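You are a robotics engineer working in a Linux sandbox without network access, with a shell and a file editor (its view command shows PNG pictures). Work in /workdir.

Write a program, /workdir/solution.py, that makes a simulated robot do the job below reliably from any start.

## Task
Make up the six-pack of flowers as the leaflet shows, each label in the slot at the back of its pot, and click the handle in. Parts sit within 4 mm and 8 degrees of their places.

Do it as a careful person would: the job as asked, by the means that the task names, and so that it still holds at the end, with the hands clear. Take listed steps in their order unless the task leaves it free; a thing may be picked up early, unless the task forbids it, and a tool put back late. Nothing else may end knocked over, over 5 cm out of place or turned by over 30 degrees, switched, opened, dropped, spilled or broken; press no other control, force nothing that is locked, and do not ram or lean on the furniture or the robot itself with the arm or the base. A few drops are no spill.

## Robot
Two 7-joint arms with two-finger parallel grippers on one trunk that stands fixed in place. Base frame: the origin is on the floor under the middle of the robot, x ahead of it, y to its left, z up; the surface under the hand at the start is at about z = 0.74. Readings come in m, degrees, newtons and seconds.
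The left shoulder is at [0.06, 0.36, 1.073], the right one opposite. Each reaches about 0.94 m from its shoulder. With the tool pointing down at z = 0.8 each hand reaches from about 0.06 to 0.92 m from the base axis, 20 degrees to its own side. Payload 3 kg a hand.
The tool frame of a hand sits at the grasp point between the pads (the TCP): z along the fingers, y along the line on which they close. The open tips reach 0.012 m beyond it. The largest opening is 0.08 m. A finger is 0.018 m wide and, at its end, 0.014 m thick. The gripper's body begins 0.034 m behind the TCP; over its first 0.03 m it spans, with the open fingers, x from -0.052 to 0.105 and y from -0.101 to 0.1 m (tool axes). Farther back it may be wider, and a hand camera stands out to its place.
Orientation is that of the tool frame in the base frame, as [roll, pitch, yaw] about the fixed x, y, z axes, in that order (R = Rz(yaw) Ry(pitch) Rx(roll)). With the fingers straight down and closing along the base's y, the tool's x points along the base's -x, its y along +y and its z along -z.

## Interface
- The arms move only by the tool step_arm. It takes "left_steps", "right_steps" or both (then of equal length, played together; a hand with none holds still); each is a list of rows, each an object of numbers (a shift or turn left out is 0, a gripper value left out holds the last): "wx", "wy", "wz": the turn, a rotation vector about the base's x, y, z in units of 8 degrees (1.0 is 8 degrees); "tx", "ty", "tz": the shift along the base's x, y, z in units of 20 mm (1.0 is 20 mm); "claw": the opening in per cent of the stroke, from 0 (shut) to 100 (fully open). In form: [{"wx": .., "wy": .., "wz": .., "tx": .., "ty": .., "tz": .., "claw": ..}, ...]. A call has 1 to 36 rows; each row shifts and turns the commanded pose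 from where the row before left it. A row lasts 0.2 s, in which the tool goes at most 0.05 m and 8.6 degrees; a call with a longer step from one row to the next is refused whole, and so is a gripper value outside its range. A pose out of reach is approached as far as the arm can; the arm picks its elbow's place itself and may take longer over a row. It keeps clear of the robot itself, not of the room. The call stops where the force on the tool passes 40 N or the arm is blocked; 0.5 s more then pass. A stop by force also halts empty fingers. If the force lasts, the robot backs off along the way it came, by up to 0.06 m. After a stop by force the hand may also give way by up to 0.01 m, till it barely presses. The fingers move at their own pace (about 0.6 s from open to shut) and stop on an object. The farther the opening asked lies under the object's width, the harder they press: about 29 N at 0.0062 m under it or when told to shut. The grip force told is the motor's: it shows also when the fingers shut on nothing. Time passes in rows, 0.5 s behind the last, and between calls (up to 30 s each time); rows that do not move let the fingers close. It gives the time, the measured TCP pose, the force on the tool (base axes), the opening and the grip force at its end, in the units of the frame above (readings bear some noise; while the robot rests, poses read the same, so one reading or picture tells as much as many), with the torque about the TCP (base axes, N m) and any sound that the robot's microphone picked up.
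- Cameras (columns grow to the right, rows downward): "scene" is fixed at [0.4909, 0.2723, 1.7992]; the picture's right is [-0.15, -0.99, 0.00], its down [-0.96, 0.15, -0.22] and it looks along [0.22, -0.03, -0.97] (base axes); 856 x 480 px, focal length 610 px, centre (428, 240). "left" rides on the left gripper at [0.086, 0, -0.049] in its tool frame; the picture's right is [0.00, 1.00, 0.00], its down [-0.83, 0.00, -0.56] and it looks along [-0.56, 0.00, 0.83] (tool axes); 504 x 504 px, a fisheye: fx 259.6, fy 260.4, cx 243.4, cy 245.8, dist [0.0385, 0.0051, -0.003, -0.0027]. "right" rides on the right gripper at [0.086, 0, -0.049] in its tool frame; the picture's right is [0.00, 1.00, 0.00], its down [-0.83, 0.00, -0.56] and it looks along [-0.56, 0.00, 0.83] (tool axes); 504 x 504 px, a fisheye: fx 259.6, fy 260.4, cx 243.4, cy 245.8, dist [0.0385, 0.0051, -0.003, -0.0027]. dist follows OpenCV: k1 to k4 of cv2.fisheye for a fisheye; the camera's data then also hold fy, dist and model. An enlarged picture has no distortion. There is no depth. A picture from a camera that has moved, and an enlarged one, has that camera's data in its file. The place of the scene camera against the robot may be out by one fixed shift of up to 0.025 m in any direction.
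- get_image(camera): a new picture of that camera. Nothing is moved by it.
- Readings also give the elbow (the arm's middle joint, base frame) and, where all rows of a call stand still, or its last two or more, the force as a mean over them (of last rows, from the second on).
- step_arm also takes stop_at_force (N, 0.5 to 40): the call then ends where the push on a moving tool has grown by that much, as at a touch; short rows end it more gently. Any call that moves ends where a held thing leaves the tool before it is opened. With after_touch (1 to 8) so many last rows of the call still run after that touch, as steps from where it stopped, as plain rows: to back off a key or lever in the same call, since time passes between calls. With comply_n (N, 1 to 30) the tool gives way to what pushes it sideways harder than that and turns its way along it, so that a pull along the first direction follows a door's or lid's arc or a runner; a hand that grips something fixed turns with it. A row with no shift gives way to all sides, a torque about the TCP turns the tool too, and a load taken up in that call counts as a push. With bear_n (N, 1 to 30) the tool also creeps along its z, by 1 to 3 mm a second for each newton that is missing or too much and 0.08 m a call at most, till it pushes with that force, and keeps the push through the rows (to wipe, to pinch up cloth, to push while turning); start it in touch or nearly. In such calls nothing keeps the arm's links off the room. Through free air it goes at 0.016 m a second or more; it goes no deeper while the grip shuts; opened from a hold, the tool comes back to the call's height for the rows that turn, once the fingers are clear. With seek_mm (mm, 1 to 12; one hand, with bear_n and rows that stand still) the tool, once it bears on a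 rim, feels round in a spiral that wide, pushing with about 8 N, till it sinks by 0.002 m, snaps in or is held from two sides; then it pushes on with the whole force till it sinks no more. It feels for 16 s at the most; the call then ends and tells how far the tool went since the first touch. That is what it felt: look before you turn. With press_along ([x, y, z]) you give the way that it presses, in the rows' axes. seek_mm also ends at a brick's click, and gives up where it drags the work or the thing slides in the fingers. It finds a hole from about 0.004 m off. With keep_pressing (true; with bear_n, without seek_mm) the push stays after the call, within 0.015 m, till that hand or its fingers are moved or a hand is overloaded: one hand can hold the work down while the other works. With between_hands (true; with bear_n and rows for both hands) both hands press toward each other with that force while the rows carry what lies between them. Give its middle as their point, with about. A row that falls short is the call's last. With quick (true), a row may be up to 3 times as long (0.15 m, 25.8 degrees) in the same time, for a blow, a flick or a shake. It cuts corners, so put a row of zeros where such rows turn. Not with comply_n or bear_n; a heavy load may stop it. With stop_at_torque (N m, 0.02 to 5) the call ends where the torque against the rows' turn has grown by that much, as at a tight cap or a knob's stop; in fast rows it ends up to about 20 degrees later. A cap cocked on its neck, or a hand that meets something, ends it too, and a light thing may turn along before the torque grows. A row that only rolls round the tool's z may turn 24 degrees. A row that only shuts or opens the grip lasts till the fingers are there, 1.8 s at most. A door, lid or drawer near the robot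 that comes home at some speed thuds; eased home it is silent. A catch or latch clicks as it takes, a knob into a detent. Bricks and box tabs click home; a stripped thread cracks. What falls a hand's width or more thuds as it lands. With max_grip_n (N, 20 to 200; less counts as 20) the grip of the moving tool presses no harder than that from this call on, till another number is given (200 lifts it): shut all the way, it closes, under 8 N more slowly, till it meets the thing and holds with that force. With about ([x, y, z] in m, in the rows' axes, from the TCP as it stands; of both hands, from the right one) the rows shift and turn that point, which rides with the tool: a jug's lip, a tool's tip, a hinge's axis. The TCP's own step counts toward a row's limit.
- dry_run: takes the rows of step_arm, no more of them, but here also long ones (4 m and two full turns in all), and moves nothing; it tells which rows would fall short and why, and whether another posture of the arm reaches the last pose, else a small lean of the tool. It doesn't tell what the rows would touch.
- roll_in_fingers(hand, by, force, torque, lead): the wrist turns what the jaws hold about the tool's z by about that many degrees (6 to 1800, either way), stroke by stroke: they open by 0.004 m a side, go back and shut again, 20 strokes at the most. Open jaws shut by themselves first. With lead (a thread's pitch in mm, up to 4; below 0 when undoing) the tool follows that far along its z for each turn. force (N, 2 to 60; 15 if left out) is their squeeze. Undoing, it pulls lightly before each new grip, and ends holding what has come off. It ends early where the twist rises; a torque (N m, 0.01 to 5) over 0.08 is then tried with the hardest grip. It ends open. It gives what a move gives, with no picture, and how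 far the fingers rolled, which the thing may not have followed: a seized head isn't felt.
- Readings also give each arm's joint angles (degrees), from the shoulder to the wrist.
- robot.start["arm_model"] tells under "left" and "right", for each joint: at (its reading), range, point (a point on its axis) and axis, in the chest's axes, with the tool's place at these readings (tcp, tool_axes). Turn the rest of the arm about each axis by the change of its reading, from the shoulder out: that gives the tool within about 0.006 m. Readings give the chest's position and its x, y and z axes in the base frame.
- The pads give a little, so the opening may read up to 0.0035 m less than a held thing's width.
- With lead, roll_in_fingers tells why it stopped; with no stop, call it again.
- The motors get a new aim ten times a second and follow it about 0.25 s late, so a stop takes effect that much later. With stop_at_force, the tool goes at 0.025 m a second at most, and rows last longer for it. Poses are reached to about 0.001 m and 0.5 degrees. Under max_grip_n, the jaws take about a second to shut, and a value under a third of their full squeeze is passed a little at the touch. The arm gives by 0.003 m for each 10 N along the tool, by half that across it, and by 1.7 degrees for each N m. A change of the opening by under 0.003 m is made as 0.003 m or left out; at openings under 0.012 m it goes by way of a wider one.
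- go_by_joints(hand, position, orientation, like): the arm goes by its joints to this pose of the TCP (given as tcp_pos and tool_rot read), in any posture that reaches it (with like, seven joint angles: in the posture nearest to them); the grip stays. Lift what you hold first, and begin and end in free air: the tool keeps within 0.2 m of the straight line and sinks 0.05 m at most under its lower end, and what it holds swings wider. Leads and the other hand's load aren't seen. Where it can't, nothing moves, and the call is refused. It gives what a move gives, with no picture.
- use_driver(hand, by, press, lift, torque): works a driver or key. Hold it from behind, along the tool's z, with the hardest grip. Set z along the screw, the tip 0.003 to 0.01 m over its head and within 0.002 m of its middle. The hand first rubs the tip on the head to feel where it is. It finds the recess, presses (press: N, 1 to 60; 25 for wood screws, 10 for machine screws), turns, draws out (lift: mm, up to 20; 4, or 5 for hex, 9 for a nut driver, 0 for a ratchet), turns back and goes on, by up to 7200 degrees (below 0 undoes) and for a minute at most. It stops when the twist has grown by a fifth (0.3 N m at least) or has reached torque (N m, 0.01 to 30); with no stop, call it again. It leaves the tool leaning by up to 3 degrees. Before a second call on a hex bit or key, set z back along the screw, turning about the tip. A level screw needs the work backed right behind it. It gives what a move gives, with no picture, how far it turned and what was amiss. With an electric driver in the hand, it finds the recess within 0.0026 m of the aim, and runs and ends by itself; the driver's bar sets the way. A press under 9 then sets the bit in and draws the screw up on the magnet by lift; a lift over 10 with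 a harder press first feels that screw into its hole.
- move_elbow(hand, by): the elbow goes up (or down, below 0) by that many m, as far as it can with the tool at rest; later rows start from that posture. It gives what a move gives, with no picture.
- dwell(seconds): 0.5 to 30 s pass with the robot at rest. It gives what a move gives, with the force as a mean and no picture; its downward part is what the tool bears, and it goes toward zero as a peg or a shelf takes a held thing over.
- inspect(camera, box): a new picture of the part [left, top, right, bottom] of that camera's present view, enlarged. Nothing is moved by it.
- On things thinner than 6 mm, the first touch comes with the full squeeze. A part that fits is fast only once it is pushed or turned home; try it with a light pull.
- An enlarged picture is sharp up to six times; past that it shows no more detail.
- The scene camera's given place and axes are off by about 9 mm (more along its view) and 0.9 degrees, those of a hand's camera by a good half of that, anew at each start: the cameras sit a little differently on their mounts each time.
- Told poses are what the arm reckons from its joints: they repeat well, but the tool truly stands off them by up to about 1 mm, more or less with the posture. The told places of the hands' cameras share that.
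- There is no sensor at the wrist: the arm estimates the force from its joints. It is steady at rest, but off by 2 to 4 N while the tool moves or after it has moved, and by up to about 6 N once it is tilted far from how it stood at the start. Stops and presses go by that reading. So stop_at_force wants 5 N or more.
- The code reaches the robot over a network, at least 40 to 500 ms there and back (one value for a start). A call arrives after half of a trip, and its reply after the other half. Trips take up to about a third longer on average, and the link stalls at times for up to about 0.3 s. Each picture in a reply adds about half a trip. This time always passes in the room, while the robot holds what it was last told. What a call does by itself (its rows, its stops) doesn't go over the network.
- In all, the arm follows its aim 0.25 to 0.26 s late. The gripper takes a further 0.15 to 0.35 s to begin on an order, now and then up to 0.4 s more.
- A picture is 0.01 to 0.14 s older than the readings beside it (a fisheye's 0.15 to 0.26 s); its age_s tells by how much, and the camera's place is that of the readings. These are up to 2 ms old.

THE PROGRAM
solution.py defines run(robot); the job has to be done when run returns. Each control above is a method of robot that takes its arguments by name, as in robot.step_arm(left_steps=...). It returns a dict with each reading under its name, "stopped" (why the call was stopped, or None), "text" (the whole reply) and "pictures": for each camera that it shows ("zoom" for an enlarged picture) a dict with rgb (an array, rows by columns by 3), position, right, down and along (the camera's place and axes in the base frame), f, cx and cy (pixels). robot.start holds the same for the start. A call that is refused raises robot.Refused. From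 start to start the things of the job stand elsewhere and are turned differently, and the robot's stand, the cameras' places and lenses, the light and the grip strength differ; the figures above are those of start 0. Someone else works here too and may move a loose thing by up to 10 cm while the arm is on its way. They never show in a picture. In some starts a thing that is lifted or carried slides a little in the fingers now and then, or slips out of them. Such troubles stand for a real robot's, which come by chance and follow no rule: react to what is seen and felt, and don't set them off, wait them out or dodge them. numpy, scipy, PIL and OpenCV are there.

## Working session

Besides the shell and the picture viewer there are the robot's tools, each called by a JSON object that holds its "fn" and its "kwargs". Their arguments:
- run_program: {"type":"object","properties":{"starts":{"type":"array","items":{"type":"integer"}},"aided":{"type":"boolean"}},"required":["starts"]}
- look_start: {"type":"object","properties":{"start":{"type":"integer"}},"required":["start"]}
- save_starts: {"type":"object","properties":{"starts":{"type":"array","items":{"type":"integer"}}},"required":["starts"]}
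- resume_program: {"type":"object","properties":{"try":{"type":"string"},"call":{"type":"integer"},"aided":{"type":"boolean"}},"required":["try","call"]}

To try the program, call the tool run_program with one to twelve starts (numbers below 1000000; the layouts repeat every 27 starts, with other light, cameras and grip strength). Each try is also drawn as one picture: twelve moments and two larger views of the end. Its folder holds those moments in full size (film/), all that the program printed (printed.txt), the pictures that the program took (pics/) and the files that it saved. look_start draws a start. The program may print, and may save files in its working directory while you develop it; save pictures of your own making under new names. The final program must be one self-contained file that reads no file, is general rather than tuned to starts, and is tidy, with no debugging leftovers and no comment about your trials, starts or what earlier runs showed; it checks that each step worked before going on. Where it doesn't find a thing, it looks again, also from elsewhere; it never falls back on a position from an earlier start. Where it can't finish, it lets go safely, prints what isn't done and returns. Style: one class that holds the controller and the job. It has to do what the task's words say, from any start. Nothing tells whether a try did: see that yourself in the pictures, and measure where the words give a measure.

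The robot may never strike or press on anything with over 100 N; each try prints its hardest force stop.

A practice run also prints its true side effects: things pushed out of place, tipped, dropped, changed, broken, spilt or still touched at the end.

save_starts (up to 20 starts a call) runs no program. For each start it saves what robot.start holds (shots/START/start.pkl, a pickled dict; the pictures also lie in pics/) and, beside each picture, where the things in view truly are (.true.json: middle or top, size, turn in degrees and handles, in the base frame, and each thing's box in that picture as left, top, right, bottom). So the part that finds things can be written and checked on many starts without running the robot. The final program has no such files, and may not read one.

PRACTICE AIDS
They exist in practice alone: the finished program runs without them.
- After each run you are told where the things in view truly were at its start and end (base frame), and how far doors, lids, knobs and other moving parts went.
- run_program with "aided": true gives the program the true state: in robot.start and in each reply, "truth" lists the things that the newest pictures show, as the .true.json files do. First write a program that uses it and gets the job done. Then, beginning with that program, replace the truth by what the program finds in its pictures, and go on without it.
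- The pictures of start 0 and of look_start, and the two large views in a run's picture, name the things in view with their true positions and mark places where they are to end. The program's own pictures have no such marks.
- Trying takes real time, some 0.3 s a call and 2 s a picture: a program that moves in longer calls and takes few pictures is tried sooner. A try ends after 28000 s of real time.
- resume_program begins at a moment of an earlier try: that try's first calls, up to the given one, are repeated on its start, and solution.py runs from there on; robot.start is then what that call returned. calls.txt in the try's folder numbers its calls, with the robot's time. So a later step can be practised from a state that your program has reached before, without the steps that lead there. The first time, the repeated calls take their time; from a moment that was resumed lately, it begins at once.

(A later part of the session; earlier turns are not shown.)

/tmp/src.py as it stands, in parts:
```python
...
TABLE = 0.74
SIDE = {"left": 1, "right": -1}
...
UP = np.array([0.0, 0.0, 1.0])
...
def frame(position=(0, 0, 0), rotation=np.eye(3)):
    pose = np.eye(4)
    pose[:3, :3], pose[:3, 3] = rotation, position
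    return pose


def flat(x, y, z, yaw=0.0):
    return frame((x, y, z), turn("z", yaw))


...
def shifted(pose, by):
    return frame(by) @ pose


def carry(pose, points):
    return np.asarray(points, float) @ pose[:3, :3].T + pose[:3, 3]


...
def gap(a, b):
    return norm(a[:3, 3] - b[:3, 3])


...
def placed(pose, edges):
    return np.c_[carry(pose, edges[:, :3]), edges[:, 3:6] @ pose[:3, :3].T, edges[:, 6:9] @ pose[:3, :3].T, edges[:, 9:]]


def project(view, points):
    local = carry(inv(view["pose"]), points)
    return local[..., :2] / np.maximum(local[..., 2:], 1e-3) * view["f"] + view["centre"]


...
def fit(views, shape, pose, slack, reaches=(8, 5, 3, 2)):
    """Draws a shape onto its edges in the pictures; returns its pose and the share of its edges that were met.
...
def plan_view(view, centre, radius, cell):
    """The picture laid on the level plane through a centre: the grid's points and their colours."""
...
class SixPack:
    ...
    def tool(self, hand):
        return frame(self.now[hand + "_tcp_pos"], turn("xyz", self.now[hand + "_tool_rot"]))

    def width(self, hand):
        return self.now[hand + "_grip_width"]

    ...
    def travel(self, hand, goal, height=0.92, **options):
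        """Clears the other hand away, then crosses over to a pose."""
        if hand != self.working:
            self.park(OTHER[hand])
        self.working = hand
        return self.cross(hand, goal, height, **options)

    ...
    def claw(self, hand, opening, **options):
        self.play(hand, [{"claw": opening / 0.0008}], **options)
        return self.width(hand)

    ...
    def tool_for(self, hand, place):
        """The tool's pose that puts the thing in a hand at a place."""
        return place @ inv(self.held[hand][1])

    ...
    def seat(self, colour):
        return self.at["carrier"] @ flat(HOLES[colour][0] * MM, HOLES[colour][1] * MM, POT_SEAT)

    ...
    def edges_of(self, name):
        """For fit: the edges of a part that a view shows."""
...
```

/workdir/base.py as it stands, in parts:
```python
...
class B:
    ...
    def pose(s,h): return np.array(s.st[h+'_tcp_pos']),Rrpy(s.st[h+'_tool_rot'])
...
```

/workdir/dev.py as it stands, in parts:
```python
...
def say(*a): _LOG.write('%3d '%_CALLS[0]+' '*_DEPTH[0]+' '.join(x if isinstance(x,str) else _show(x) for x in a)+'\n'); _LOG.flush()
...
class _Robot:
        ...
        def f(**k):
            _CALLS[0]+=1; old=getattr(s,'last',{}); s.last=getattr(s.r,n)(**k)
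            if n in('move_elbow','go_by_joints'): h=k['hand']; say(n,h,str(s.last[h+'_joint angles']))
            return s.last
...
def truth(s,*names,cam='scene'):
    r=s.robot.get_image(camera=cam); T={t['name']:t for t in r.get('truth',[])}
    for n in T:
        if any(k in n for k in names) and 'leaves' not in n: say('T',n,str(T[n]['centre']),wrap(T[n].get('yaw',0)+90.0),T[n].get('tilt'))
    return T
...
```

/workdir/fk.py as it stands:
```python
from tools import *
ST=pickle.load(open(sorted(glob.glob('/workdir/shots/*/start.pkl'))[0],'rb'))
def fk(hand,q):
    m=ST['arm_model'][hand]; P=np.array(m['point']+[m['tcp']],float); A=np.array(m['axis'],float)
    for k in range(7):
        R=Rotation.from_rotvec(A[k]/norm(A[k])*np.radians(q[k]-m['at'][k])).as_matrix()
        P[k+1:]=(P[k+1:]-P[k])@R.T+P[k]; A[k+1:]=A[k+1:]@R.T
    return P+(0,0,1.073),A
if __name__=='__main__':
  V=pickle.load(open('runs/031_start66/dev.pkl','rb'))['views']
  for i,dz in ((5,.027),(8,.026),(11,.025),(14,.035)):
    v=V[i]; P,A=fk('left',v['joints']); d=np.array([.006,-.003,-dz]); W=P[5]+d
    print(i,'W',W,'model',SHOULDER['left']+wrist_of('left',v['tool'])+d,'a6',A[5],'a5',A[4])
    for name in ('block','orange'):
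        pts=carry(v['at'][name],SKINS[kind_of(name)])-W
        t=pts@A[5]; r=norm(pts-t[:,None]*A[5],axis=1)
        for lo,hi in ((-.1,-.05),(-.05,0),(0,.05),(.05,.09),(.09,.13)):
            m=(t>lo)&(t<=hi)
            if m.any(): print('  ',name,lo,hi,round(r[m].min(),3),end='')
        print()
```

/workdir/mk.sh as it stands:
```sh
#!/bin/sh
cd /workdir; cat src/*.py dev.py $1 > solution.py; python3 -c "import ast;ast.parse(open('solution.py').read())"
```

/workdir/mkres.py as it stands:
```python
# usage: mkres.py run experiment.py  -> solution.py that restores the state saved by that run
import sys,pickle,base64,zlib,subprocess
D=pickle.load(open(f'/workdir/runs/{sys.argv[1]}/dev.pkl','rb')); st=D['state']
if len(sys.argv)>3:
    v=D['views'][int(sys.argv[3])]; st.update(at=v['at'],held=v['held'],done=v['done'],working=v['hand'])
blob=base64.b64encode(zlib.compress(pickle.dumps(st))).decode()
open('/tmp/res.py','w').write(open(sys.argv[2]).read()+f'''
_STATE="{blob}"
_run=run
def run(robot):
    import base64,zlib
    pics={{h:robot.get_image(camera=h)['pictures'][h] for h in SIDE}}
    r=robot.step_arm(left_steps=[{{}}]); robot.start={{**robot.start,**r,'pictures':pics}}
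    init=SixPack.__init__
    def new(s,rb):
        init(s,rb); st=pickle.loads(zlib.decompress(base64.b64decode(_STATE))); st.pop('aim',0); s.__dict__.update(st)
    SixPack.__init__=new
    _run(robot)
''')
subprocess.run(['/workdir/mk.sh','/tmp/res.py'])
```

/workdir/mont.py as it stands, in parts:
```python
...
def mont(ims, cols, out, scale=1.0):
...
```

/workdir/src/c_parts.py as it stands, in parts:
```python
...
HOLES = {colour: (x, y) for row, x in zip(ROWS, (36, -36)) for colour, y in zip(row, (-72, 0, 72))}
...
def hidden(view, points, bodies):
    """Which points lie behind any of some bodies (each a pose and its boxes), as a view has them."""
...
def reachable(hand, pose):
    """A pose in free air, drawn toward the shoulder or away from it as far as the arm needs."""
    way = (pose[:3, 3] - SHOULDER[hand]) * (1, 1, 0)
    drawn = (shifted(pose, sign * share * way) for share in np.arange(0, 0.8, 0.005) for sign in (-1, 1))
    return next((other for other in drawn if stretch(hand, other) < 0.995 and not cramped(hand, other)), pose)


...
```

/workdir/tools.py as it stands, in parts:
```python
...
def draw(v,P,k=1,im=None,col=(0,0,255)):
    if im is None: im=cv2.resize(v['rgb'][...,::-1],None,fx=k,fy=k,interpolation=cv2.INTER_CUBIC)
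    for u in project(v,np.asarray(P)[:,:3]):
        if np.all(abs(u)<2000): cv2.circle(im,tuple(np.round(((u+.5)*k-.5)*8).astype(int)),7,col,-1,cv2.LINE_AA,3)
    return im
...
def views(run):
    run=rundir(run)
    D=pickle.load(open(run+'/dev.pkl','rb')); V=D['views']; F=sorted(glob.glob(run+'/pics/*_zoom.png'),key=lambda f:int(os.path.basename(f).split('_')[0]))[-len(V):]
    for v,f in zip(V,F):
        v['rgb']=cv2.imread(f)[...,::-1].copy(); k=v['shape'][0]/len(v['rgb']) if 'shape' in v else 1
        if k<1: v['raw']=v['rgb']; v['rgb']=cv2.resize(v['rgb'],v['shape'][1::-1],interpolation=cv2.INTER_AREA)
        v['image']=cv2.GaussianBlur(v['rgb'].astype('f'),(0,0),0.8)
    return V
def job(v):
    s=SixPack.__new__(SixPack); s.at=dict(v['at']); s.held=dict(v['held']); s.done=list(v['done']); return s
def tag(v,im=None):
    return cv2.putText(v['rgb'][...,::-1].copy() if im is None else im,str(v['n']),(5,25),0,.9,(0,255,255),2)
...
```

```bash
cd /workdir && sed -n '138,200p' runs/032_start70/trace.txt | cut -c1-170; cat mont.py; python3 - <<'E'
from tools import *
ims=[]
for r,idx in (('032:70',(-8,-7)),('032:73',(-2,-1)),('032:79',(-2,-1))):
    V=views(r)
    for i in idx: ims.append(tag(V[i]))
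mont(ims,3,'v/a.png',0.8)
E
```

```text
130  match v44 yellow [803.0 -37.1 800.6|-0.0 -0.1 -12.8] 0.75
132  move right STOP [785.5 -31.2 799.0|180.0 -25.1 -13.5] err [0.9 0.4 8.8] F [0.2 0.7 0. ] w 0.0515 3 (right hand): touch; the commanded pose now l
133  claw right 0.058 -> 0.0578
135    TRUE yellow flower [0.803, -0.035, 0.768] -13 tilt 0 was [0.803, -0.036, 0.828]
135  match v45 yellow [803.6 -35.9 740.1|0.0 -0.0 -13.2] 0.84
135 < put_pot True
135 > take_pot yellow left None
137  move_elbow left [-47.7, 16.7, 25.5, 115.5, -4.7, 40.0, -160.1]
139  match v46 yellow [802.7 -35.4 740.1|0.0 -0.0 -13.2] 0.86
139  match v46 yellow slot [818.7 -39.2 791.2|0.0 -0.0 -13.4] 1.00
141  match v47 yellow [803.1 -35.5 740.2|0.0 -0.0 -13.1] 0.76
143  claw left 0 -> 0.0518
143 < take_pot True
143 > put_pot yellow left None
144  TEXT stopped in row 4 (left hand): the held thing left the tool; the commanded pose is now the measured one
144  SLIP [788.1 -32.5 878.4|-179.6 -29.7 -13.4] 0.0317
145 claw left 0.07 -> 0.0703
145 > search (yellow)
148 < search v48
148 > search (yellow pink orange white)
150 < search v49
150 plan_pots -> ((yellow left None) (orange left None) (pink left None) (white right [802.8 -116.6 740.0|0.0 0.0 -15.3]) (white left None))
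150 > take_pot yellow left None
153  match v50 yellow [799.8 -35.0 740.1|0.0 -0.0 -14.1] 0.85
153  match v50 yellow slot [815.7 -39.0 791.1|0.0 0.0 -14.1] 1.00
155  match v51 yellow [800.0 -35.2 740.1|0.0 0.0 -13.9] 0.78
157  claw left 0 -> 0.0518
157 < take_pot True
157 > put_pot yellow left None
158  TEXT heard: thud
158  TEXT stopped in row 8 (left hand): the held thing left the tool; the commanded pose is now the measured one
158  SLIP [772.0 34.7 920.5|179.9 -29.9 -15.9] 0.032
159 claw left 0.07 -> 0.07
159 > search (yellow)
162    TRUE yellow flower [0.782, -0.09, 0.763] -16 tilt 83 was [0.8, -0.035, 0.768]
162  match v52 yellow [789.8 -64.3 758.8|-0.0 82.2 -106.1] 0.90
162 < search v52
162 > search (yellow pink orange white)
164  match v53 yellow [789.8 -64.2 758.8|-0.0 82.2 -106.5] 0.80
164 < search v53
164 plan_righting yellow -> ((yellow right [652.8 43.4 740.0|0.0 0.0 -12.9]))
164 > take_pot yellow right [652.8 43.4 740.0|0.0 0.0 -12.9]
166  match v54 yellow [789.0 -63.6 758.8|-0.0 82.2 -105.6] 0.74
168  match v55 yellow [792.4 -63.7 758.9|-0.0 82.2 -108.8] 0.66
168 < take_pot False
168 > search (yellow pink orange white)
170  match v56 yellow [789.7 -64.4 758.8|-0.0 82.2 -106.6] 0.78
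170 < search v56
170 plan_righting yellow -> ((yellow right [652.8 43.4 740.0|0.0 0.0 -12.9]))
170 > take_pot yellow right [652.8 43.4 740.0|0.0 0.0 -12.9]
172  match v57 yellow [790.9 -63.9 758.8|-0.0 82.2 -107.6] 0.81
174  match v58 yellow [792.1 -64.1 758.9|-0.0 82.2 -109.0] 0.65
176  claw right 0 -> 0.0518
176 < take_pot True
176 > put_pot yellow right [652.8 43.4 740.0|0.0 0.0 -12.9]
178    HELD yellow true-believed(tool) [-0.6  1.4 -1. ] tilt 3 believed 0.5 w 0.0518
178  match v59 yellow [651.1 42.9 800.3|0.4 1.3 -13.2] 0.54
180  move right STOP [629.9 48.4 793.4|176.1 -65.9 -9.0] err [ 0.2 -1.  10. ] F [-3.7  0.1  1.3] w 0.0518 2 (right hand): touch; the commanded pose now l
181  claw right 0.058 -> 0.0578
183    TRUE yellow flower [0.652, 0.041, 0.768] 77 tilt 0 was [0.651, 0.042, 0.827]
183  match v60 yellow [651.7 40.8 740.1|0.0 -0.0 -13.4] 0.64
183 < put_pot True
183 plan_pots -> ((yellow left None) (orange left None) (pink left None) (white right [802.8 -116.6 740.0|0.0 0.0 -15.3]) (white left None))
import cv2, numpy as np, sys
def mont(ims, cols, out, scale=1.0):
    ims=[cv2.imread(i) if isinstance(i,str) else i for i in ims]
    if scale!=1: ims=[cv2.resize(i,None,fx=scale,fy=scale,interpolation=cv2.INTER_AREA if scale<1 else cv2.INTER_CUBIC) for i in ims]
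    h=max(i.shape[0] for i in ims); w=max(i.shape[1] for i in ims)
    rows=(len(ims)+cols-1)//cols
    M=np.zeros((rows*h,cols*w,3),np.uint8)
    for k,i in enumerate(ims):
        M[k//cols*h:k//cols*h+i.shape[0],k%cols*w:k%cols*w+i.shape[1]]=i
    cv2.imwrite(out,M)
if __name__=='__main__':
    mont(sys.argv[4:],int(sys.argv[2]),sys.argv[1],float(sys.argv[3]))
```

View /workdir/v/a.png

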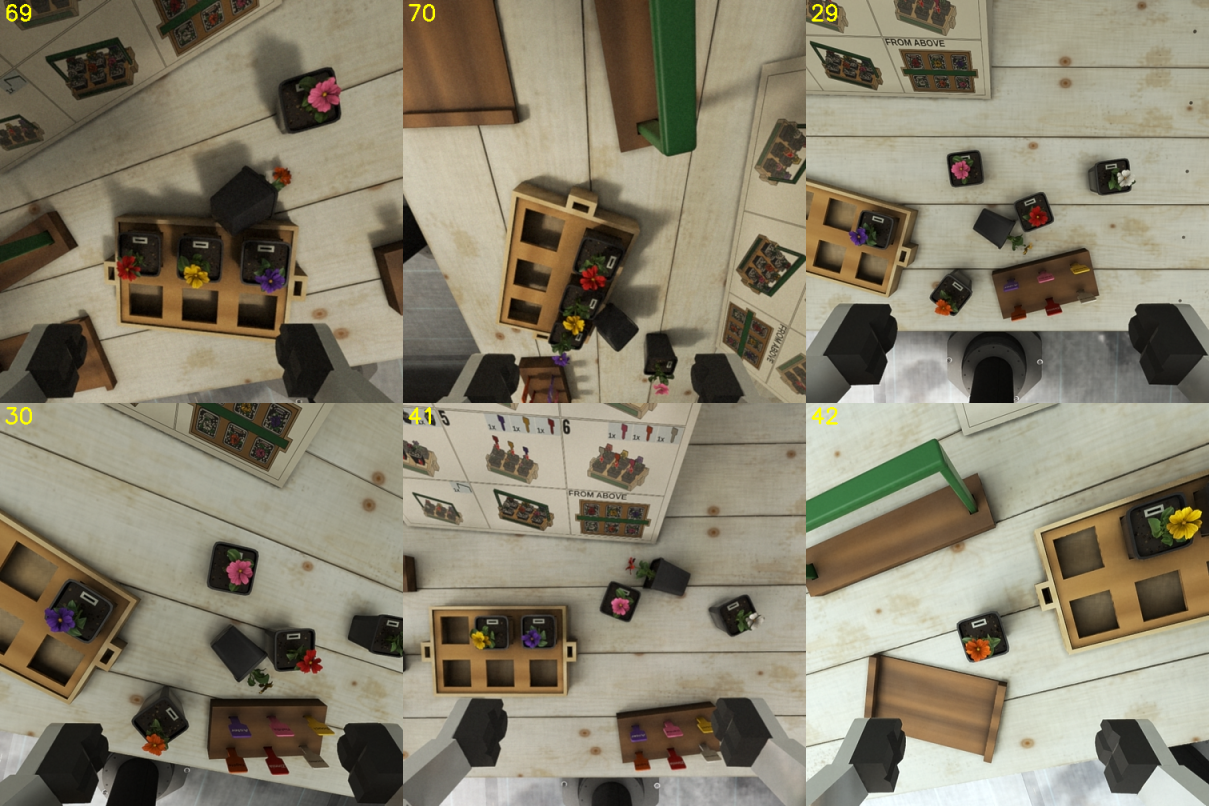

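```bash
cd /workdir && sed -n '200,260p' runs/032_start70/trace.txt | cut -c1-170; cat runs/032_start70/printed.txt | tail -5; ls runs/032_start70; grep -h SLIP runs/*/trace.txt | wc -l; grep -c SLIP runs/0[12]*/trace.txt runs/032*/trace.txt | grep -v ":0"
```

```text
183 plan_pots -> ((yellow left None) (orange left None) (pink left None) (white right [802.8 -116.6 740.0|0.0 0.0 -15.3]) (white left None))
183 > take_pot yellow left None
184  move_elbow right [67.0, 40.4, -24.3, 106.4, -90.2, 41.6, -39.8]
187  match v61 yellow [651.2 41.0 740.2|0.0 0.0 -13.3] 0.73
187  match v61 yellow slot None 0.04
187  match v61 yellow slot [654.9 57.1 791.2|0.0 0.0 76.4] 0.90
190  match v62 yellow [651.5 41.4 740.2|0.0 -0.0 76.9] 0.69
192  claw left 0 -> 0.0515
192 < take_pot True
192 > put_pot yellow left None
194    HELD yellow true-believed(tool) [-0.9 -1.5  0.5] tilt 0 believed 0.3 w 0.0515
194  match v63 yellow [752.4 189.9 805.2|-0.3 -0.2 -20.0] 0.65
195    HELD yellow true-believed(tool) [-1.1 -0.8  0.8] tilt 0 believed 0.3 w 0.0515
195  match v64 carrier [719.5 204.1 740.0|0.0 0.0 -19.6] 0.97
197  move left STOP [736.5 197.4 804.9|-179.9 -24.9 -19.7] err [ 0.1 -0.2  8.7] F [-2.7  2.   0.7] w 0.0515 3 (left hand): touch; the commanded pose now li
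198  claw left 0.058 -> 0.0574
200    TRUE yellow flower [0.753, 0.192, 0.773] -19 tilt 0 was [0.752, 0.191, 0.832]
200  match v65 yellow [753.3 191.3 745.0|0.0 0.0 -19.5] 0.78
200 < put_pot True
200 > take_pot orange left None
202  match v66 orange [862.8 203.1 740.0|0.0 -0.0 -4.9] 0.81
202  match v66 orange slot [879.1 201.7 791.1|0.0 0.0 -4.9] 1.00
204  match v67 orange [862.7 203.2 740.1|0.0 -0.0 -4.8] 0.79
206  claw left 0 -> 0.0518
206 < take_pot True
206 > put_pot orange left None
207  TEXT heard: thud
207  TEXT stopped in row 8 (left hand): the held thing left the tool; the commanded pose is now the measured one
207  SLIP [772.7 211.2 920.5|-179.8 -29.7 -11.4] 0.032
208 claw left 0.07 -> 0.07
208 > search (orange)
210    TRUE orange flower [0.798, 0.13, 0.784] 122 tilt 114 was [0.863, 0.204, 0.768]
210  match v68 orange None 0.45
212  match v69 orange None 0.51
214  match v70 orange None 0.52
216  match v71 orange None 0.39
218  match v72 orange None 0.48
220  match v73 orange None 0.32
227  match v76 orange None 0.13
227 Error RuntimeError('not found: orange')
227 end (deck purple red yellow) {left[2.4 -3.2 1.5|0.1 -0.1 0.2] right[3.8 0.5 -6.7|-0.2 0.0 0.2]} clock 596.3
 RuntimeError("not found: " + ", ".join(names))
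RuntimeError: not found: orange

calls.txt
dev.pkl
film
film.png
pics
printed.txt
solution.py
trace.txt
9
runs/029_start66/trace.txt:1
runs/032_start70/trace.txt:4
runs/032_start73/trace.txt:1
runs/032_start79/trace.txt:1
```

```bash
cd /workdir && sed -n '140,146p' runs/032_start70/calls.txt | cut -c1-400; cat ex.py | head -40; ls runs/032_start70/pics | sed -n '1,5p'
```

```text
140 365.4 s step_arm
141 365.8 s inspect
142 368.5 s step_arm
143 370.8 s step_arm
144 372.6 s step_arm
145 374.3 s step_arm
146 380.6 s step_arm
def experiment(s):
    s.set_pots()
000_left.json
000_left.png
000_right.json
000_right.png
000_scene.json
```

```bash
cd /workdir && python3 - <<'E'
from tools import *
V=views('032:70'); print([(v['n'],v['call']) for v in V[44:53]])
E
cat > ex.py <<'E'
def experiment(s):
    say('grip',s.now['left_gripper_force'],s.width('left'))
    s.claw('left',0,max_grip_n=200)
    say('grip',s.now['left_gripper_force'],s.width('left'))
    s.held['left']='yellow',inv(s.tool('left'))@s.at.pop('yellow')
    try: s.travel('left', reachable('left', s.tool_for('left', shifted(s.seat('yellow'), 0.06 * UP))))
    except InterruptedError: pass
    say('grip',s.now['left_gripper_force'],s.width('left'))
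    truth(s,'yellow flower')
E
python3 mkres.py 032_start70 ex.py 51
```

```text
[(44, 130), (45, 135), (46, 139), (47, 141), (48, 148), (49, 150), (50, 153), (51, 155), (52, 162)]
```

{"fn": "resume_program", "kwargs": {"try": "032_start70", "call": 157, "aided": true}}

```text
start 70: the program ran to its end; ended at 421 s after 6 calls; force stops 0; side effects: none; picture: runs/033_start70/film.png
truly, at the start (base frame, m): plant carrier middle [0.72, 0.204, 0.758], turned -110.0 degrees; pot deck middle [0.633, 0.493, 0.758], turned -88.0 degrees; red flower middle [0.866, -0.045, 0.768], turned -93.0 degrees; red label middle [0.631, -0.097, 0.78], turned -88.0 degrees; yellow flower middle [0.752, -0.176, 0.768], turned -79.0 degrees; yellow label middle [0.684, -0.149, 0.78], turned -88.0 degrees; purple flower middle [0.776, 0.009, 0.768], turned -94.0 degrees; purple label middle [0.68, -0.039, 0.78], turned -88.0 degrees; white flower middle [0.842, -0.114, 0.768], turned -89.0 degrees; white label middle [0.636, -0.151, 0.78], turned -88.0 degrees; orange flower middle [0.747, -0.064, 0.768], turned -101.0 degrees; orange label middle [0.632, -0.041, 0.78], turned -88.0 degrees; pink flower middle [0.877, 0.039, 0.768], turned -94.0 degrees; pink label middle [0.682, -0.094, 0.78], turned -88.0 degrees; carrier handle middle [0.804, 0.507, 0.819], turned -78.0 degrees; yellow flower leaves middle [0.748, -0.175, 0.822], turned to 0.0 degrees (shut 0.0, open 75.0)
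truly, at the end (base frame, m): plant carrier middle [0.72, 0.204, 0.758], turned -109.0 degrees; pot deck middle [0.72, 0.204, 0.771], turned -110.0 degrees; red flower middle [0.778, 0.259, 0.773], turned -110.0 degrees; red label middle [0.631, -0.097, 0.78], turned -88.0 degrees; yellow flower middle [0.744, 0.014, 0.763], turned -46.0 degrees; yellow label middle [0.684, -0.149, 0.78], turned -88.0 degrees; purple flower middle [0.73, 0.124, 0.773], turned -110.0 degrees; purple label middle [0.68, -0.039, 0.78], turned -88.0 degrees; white flower middle [0.833, -0.276, 0.768], turned -108.0 degrees; white label middle [0.636, -0.151, 0.78], turned -88.0 degrees; orange flower middle [0.863, 0.204, 0.768], turned -95.0 degrees; orange label middle [0.632, -0.041, 0.78], turned -88.0 degrees; pink flower middle [0.877, 0.039, 0.768], turned -94.0 degrees; pink label middle [0.682, -0.094, 0.78], turned -88.0 degrees; carrier handle middle [0.804, 0.507, 0.819], turned -78.0 degrees; purple flower leaves middle [0.726, 0.126, 0.826], turned to -0.0 degrees (shut 0.0, open 75.0)
truly, parts that move: yellow flower leaves turns from 0 (shut) to 75 (open) degrees: 0 at the start, 0 to 0 on the way, 0 at the end; purple flower leaves turns from 0 (shut) to 75 (open) degrees: -0 at the start, -0 to -0 on the way, -0 at the end; orange flower leaves turns from 0 (shut) to 75 (open) degrees: -0 at the start, -0 to -0 on the way, -0 at the end; white flower leaves turns from 0 (shut) to 75 (open) degrees: -0 at the start, -0 to -0 on the way, -0 at the end; red flower leaves turns from 0 (shut) to 75 (open) degrees: 0 at the start, 0 to 0 on the way, 0 at the end
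```

```bash
cd /workdir && cat runs/033_start70/trace.txt | cut -c1-200
```

```text
  0 grip 18.5 0.0518
  1 claw left 0 -> 0.0515
  1 grip 35 0.0515
  2 TEXT heard: thud
  2 TEXT stopped in row 8 (left hand): the held thing left the tool; the commanded pose is now the measured one
  2 SLIP [771.6 34.7 919.5|-179.7 -30.2 -15.9] 0
  2 grip 25 0
  3 T yellow flower [0.744, 0.014, 0.763] 44 83
  3 end (deck purple red) {left[2.4 -3.2 1.5|0.1 -0.1 0.2] right[3.8 0.5 -6.7|-0.2 0.0 0.2]} clock 420.3
```

```bash
cd /workdir && ls src runs | tail -14 && cp -r src src_old4 && cat t19.py t20.py t21.py | head -80
```

```text
032_start76
032_start77
032_start78
032_start79
033_start70

src:
a_geom.py
b_see.py
c_parts.py
d_arm.py
e_plan.py
f_look.py
g_job.py
from tools import *
import tools
def cands(v,centre,radius=.24):
    s=job(v); view={**v,'bodies':{n:b for n,b in v['bodies'].items() if n not in HOLES or n in s.done}}
    T={t['name'].split()[0]:np.array(t['centre']) for t in v['truth'] or [] if t['name'].endswith('flower')}
    out=[]
    for guess in scan(view, POT_RIM, np.r_[centre[:2], TABLE], radius, np.arange(-45, 45, 6), keep=14):
        pose,share=fit([view],s.edges_of('any pot'),guess,LEVEL)
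        true=[n for n,c in T.items() if norm(c[:2]-pose[:2,3])<.008]
        if share>.25 or true:
            t=tints(view, carry(pose, POT_RIM[:, :3] * (0.93, 0.93, 1)))
            cols=[colour_of(x) for x in tints(view,carry(pose, np.vstack([ring(BLOOM, 0.005), ring(BLOOM, 0.008)])))]
            out.append((true,round(share,2),(pose[:2,3]*1000).round(),np.percentile(t.max(1),(50,75)).round(2),np.percentile(t[:,0]-t[:,2],(50,75)).round(2),flower_on(view,pose),{c:cols.count(c) for c in set(cols)}))
    return out
if __name__=='__main__':
  V=views('030:66')
  for i in (8,10,11):
    print('v',i)
    for c in cands(V[i],np.array([.8,-.08])):
        if c[0] or c[5]: print(*c)
  v=V[11]; u=project(v,[.806,-.187,.8]).astype(int); cv2.imwrite('v/a.png',cv2.resize(v['rgb'][u[1]-50:u[1]+50,u[0]-50:u[0]+50,::-1],None,fx=4,fy=4,interpolation=cv2.INTER_CUBIC))
from fk import *
def posture(hand,pose,damp=.1,n=4):
    axis = pose[:3, 2]; arm = pose[:3, 3] - 0.2074 * axis - SHOULDER[hand]
    across = arm - arm @ axis * axis; across/=norm(across); first=across
    for _ in range(n):
        w=arm-.088*across; R=norm(w)
        p=np.arccos(-w[2]/R)-np.arccos(min((R*R+.0476)/(.7856*R),1))-.211
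        d=np.r_[np.sin(p)*w[:2]/norm(w[:2]),-np.cos(p)]
        a=d-d@axis*axis
        a=a+first*(max(-a@first,0)+damp)
        across=a/norm(a)
    return SHOULDER[hand]+arm-.088*across, SIDE[hand]*np.cross(across,axis)*-1
rows=[]
for r in glob.glob('runs/02[13]_*')+glob.glob('runs/03*'):
    for v in pickle.load(open(r+'/dev.pkl','rb'))['views']:
        if 'joints' not in v: continue
        h=v['hand']; p=v['tool']
        if p[2,3]>.88 or p[2,2]<-.88: continue
        P,A=fk(h,v['joints']); true=P[5]-SIDE[h]*.075*A[5]
        row=[v['joints'][5],v['joints'][4]*SIDE[h],v['joints'][2],true[2]-p[2,3],h=='left']
        for damp in (0.02,.1,.3,100):
            W,a=posture(h,p,damp); e=W+.075*a-true; row+=[norm(e),e[2]]
        rows.append(row)
rows=np.array(rows); print(len(rows), fk('right',ST['arm_model']['right']['at'])[1][5])
for L in (1,0):
  m=rows[:,4]==L
  for k in range(4): print(L,m.sum(),np.percentile(rows[m,5+2*k],(50,90,100)),np.percentile(rows[m,6+2*k],(0,10,50,90,100)))
print(rows[np.argsort(rows[:,3])[:14]])
from tools import *
V=views('031:66'); ims=[]
P=frame((.7875,.0299,.7588),turn('xyz',(0,82.2,-174.4)))
for i in (36,37):
    v=V[i]; s=job(v); e=s.edges_of('white')(v,P)
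    im=draw(v,carry(P,e[:,:3]),2,None,(255,255,0)); im=((im/255)**.6*255).astype('u1'); ims.append(im)
mont(ims,2,'v/a.png',.9)
```

```bash
cd /workdir && cat > t22.py <<'E'
from tools import *
def black_patch(views, centre, radius, height):
    depth = 0
    for view in views:
        grid, colours, shown = plan_view(view, np.r_[centre[:2], TABLE + height], radius, 0.003)
        dark = [body for name, body in view["bodies"].items() if name in HOLES or name in SIDE]
        beyond = 2 * grid.reshape(-1, 3) - view["pose"][:3, 3]
        red, green, blue = (colours / view["white"]).transpose(2, 0, 1)
        black = shown & (green < 0.4) & (abs(red - blue) < 0.08) & ~hidden(view, beyond, dark).reshape(shown.shape)
        depth = depth + cv2.distanceTransform(np.pad(black, 1).astype(np.uint8), cv2.DIST_L2, 5)[1:-1, 1:-1] * 0.003 / len(views)
    return depth.max(), grid.reshape(-1, 3)[depth.argmax()]
V=views('032:70')[68:71]
for v in V: v['bodies'].pop('orange'); print(v['f']/gap(v['pose'],flat(.8,.13,.78)), v['hand'])
for h in np.arange(.02,.1,.008): print(h,black_patch(V,np.array([.8,.13]),.07,h))
d,c=max((black_patch(V,np.array([.8,.13]),.07,h) for h in np.arange(.02,.1,.006)),key=lambda f:f[0])
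s=job(V[0]); t=time.time()
MID=flat(0,0,.03); e=s.edges_of('orange')
def shape(view,pose): return placed(inv(MID),e(view,pose@inv(MID)))
F=[fit(V,shape,frame(c,R),(.006,)*3+(.3,)*3) for R in Rotation.random(200,random_state=0).as_matrix()]
print(time.time()-t)
F.sort(key=lambda f:-f[1])
for p,sh in F[:12]: print(p[:3,3],p[:3,2],round(sh,2),np.degrees(np.arccos(p[2,2])))
P=F[0][0]@inv(MID); ims=[]
for v in V:
    im=draw(v,carry(P,e(v,P)[:,:3]),3,None,(255,255,0)); u=(project(v,P[:3,3])*3).astype(int); ims.append(im[max(u[1]-220,0):u[1]+220,max(u[0]-220,0):u[0]+220])
mont(ims,3,'v/a.png',.9)
E
python3 t22.py
```

```text
774.5169475780285 left
1062.0236194409608 left
784.2073813850361 left
0.02 (np.float32(0.030965896), array([0.796, 0.12 , 0.76 ]))
0.028 (np.float32(0.031162798), array([0.796, 0.12 , 0.768]))
0.036000000000000004 (np.float32(0.031168997), array([0.796, 0.123, 0.776]))
0.044 (np.float32(0.0301659), array([0.799, 0.123, 0.784]))
0.052000000000000005 (np.float32(0.0287783), array([0.802, 0.126, 0.792]))
0.06 (np.float32(0.026175201), array([0.802, 0.129, 0.8  ]))
0.068 (np.float32(0.0241783), array([0.802, 0.129, 0.808]))
0.076 (np.float32(0.0219814), array([0.802, 0.132, 0.816]))
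0.084 (np.float32(0.019784499), array([0.802, 0.132, 0.824]))
0.09200000000000001 (np.float32(0.0175876), array([0.802, 0.135, 0.832]))
8.023890495300293
[0.798 0.128 0.783] [ 0.236 -0.883 -0.406] 0.81 113.96149846136684
[0.798 0.128 0.783] [ 0.236 -0.883 -0.406] 0.8 113.95612211770228
[0.798 0.128 0.783] [ 0.234 -0.882 -0.409] 0.8 114.15051913704659
[0.798 0.128 0.783] [ 0.237 -0.883 -0.405] 0.8 113.8963388544051
[0.798 0.128 0.783] [ 0.235 -0.882 -0.408] 0.8 114.05271222995378
[0.798 0.128 0.783] [ 0.237 -0.882 -0.407] 0.8 114.02079851693944
[0.798 0.128 0.783] [ 0.236 -0.882 -0.408] 0.8 114.085217567908
[0.798 0.128 0.782] [ 0.224 -0.885 -0.407] 0.79 114.0375974678931
[0.798 0.128 0.782] [ 0.232 -0.885 -0.403] 0.79 113.79363629887946
[0.798 0.128 0.782] [ 0.239 -0.893 -0.381] 0.74 112.4088259859184
[0.798 0.128 0.784] [ 0.195 -0.837 -0.512] 0.61 120.7652876468002
[0.798 0.128 0.78 ] [ 0.166 -0.88  -0.444] 0.6 116.38765419329157
```

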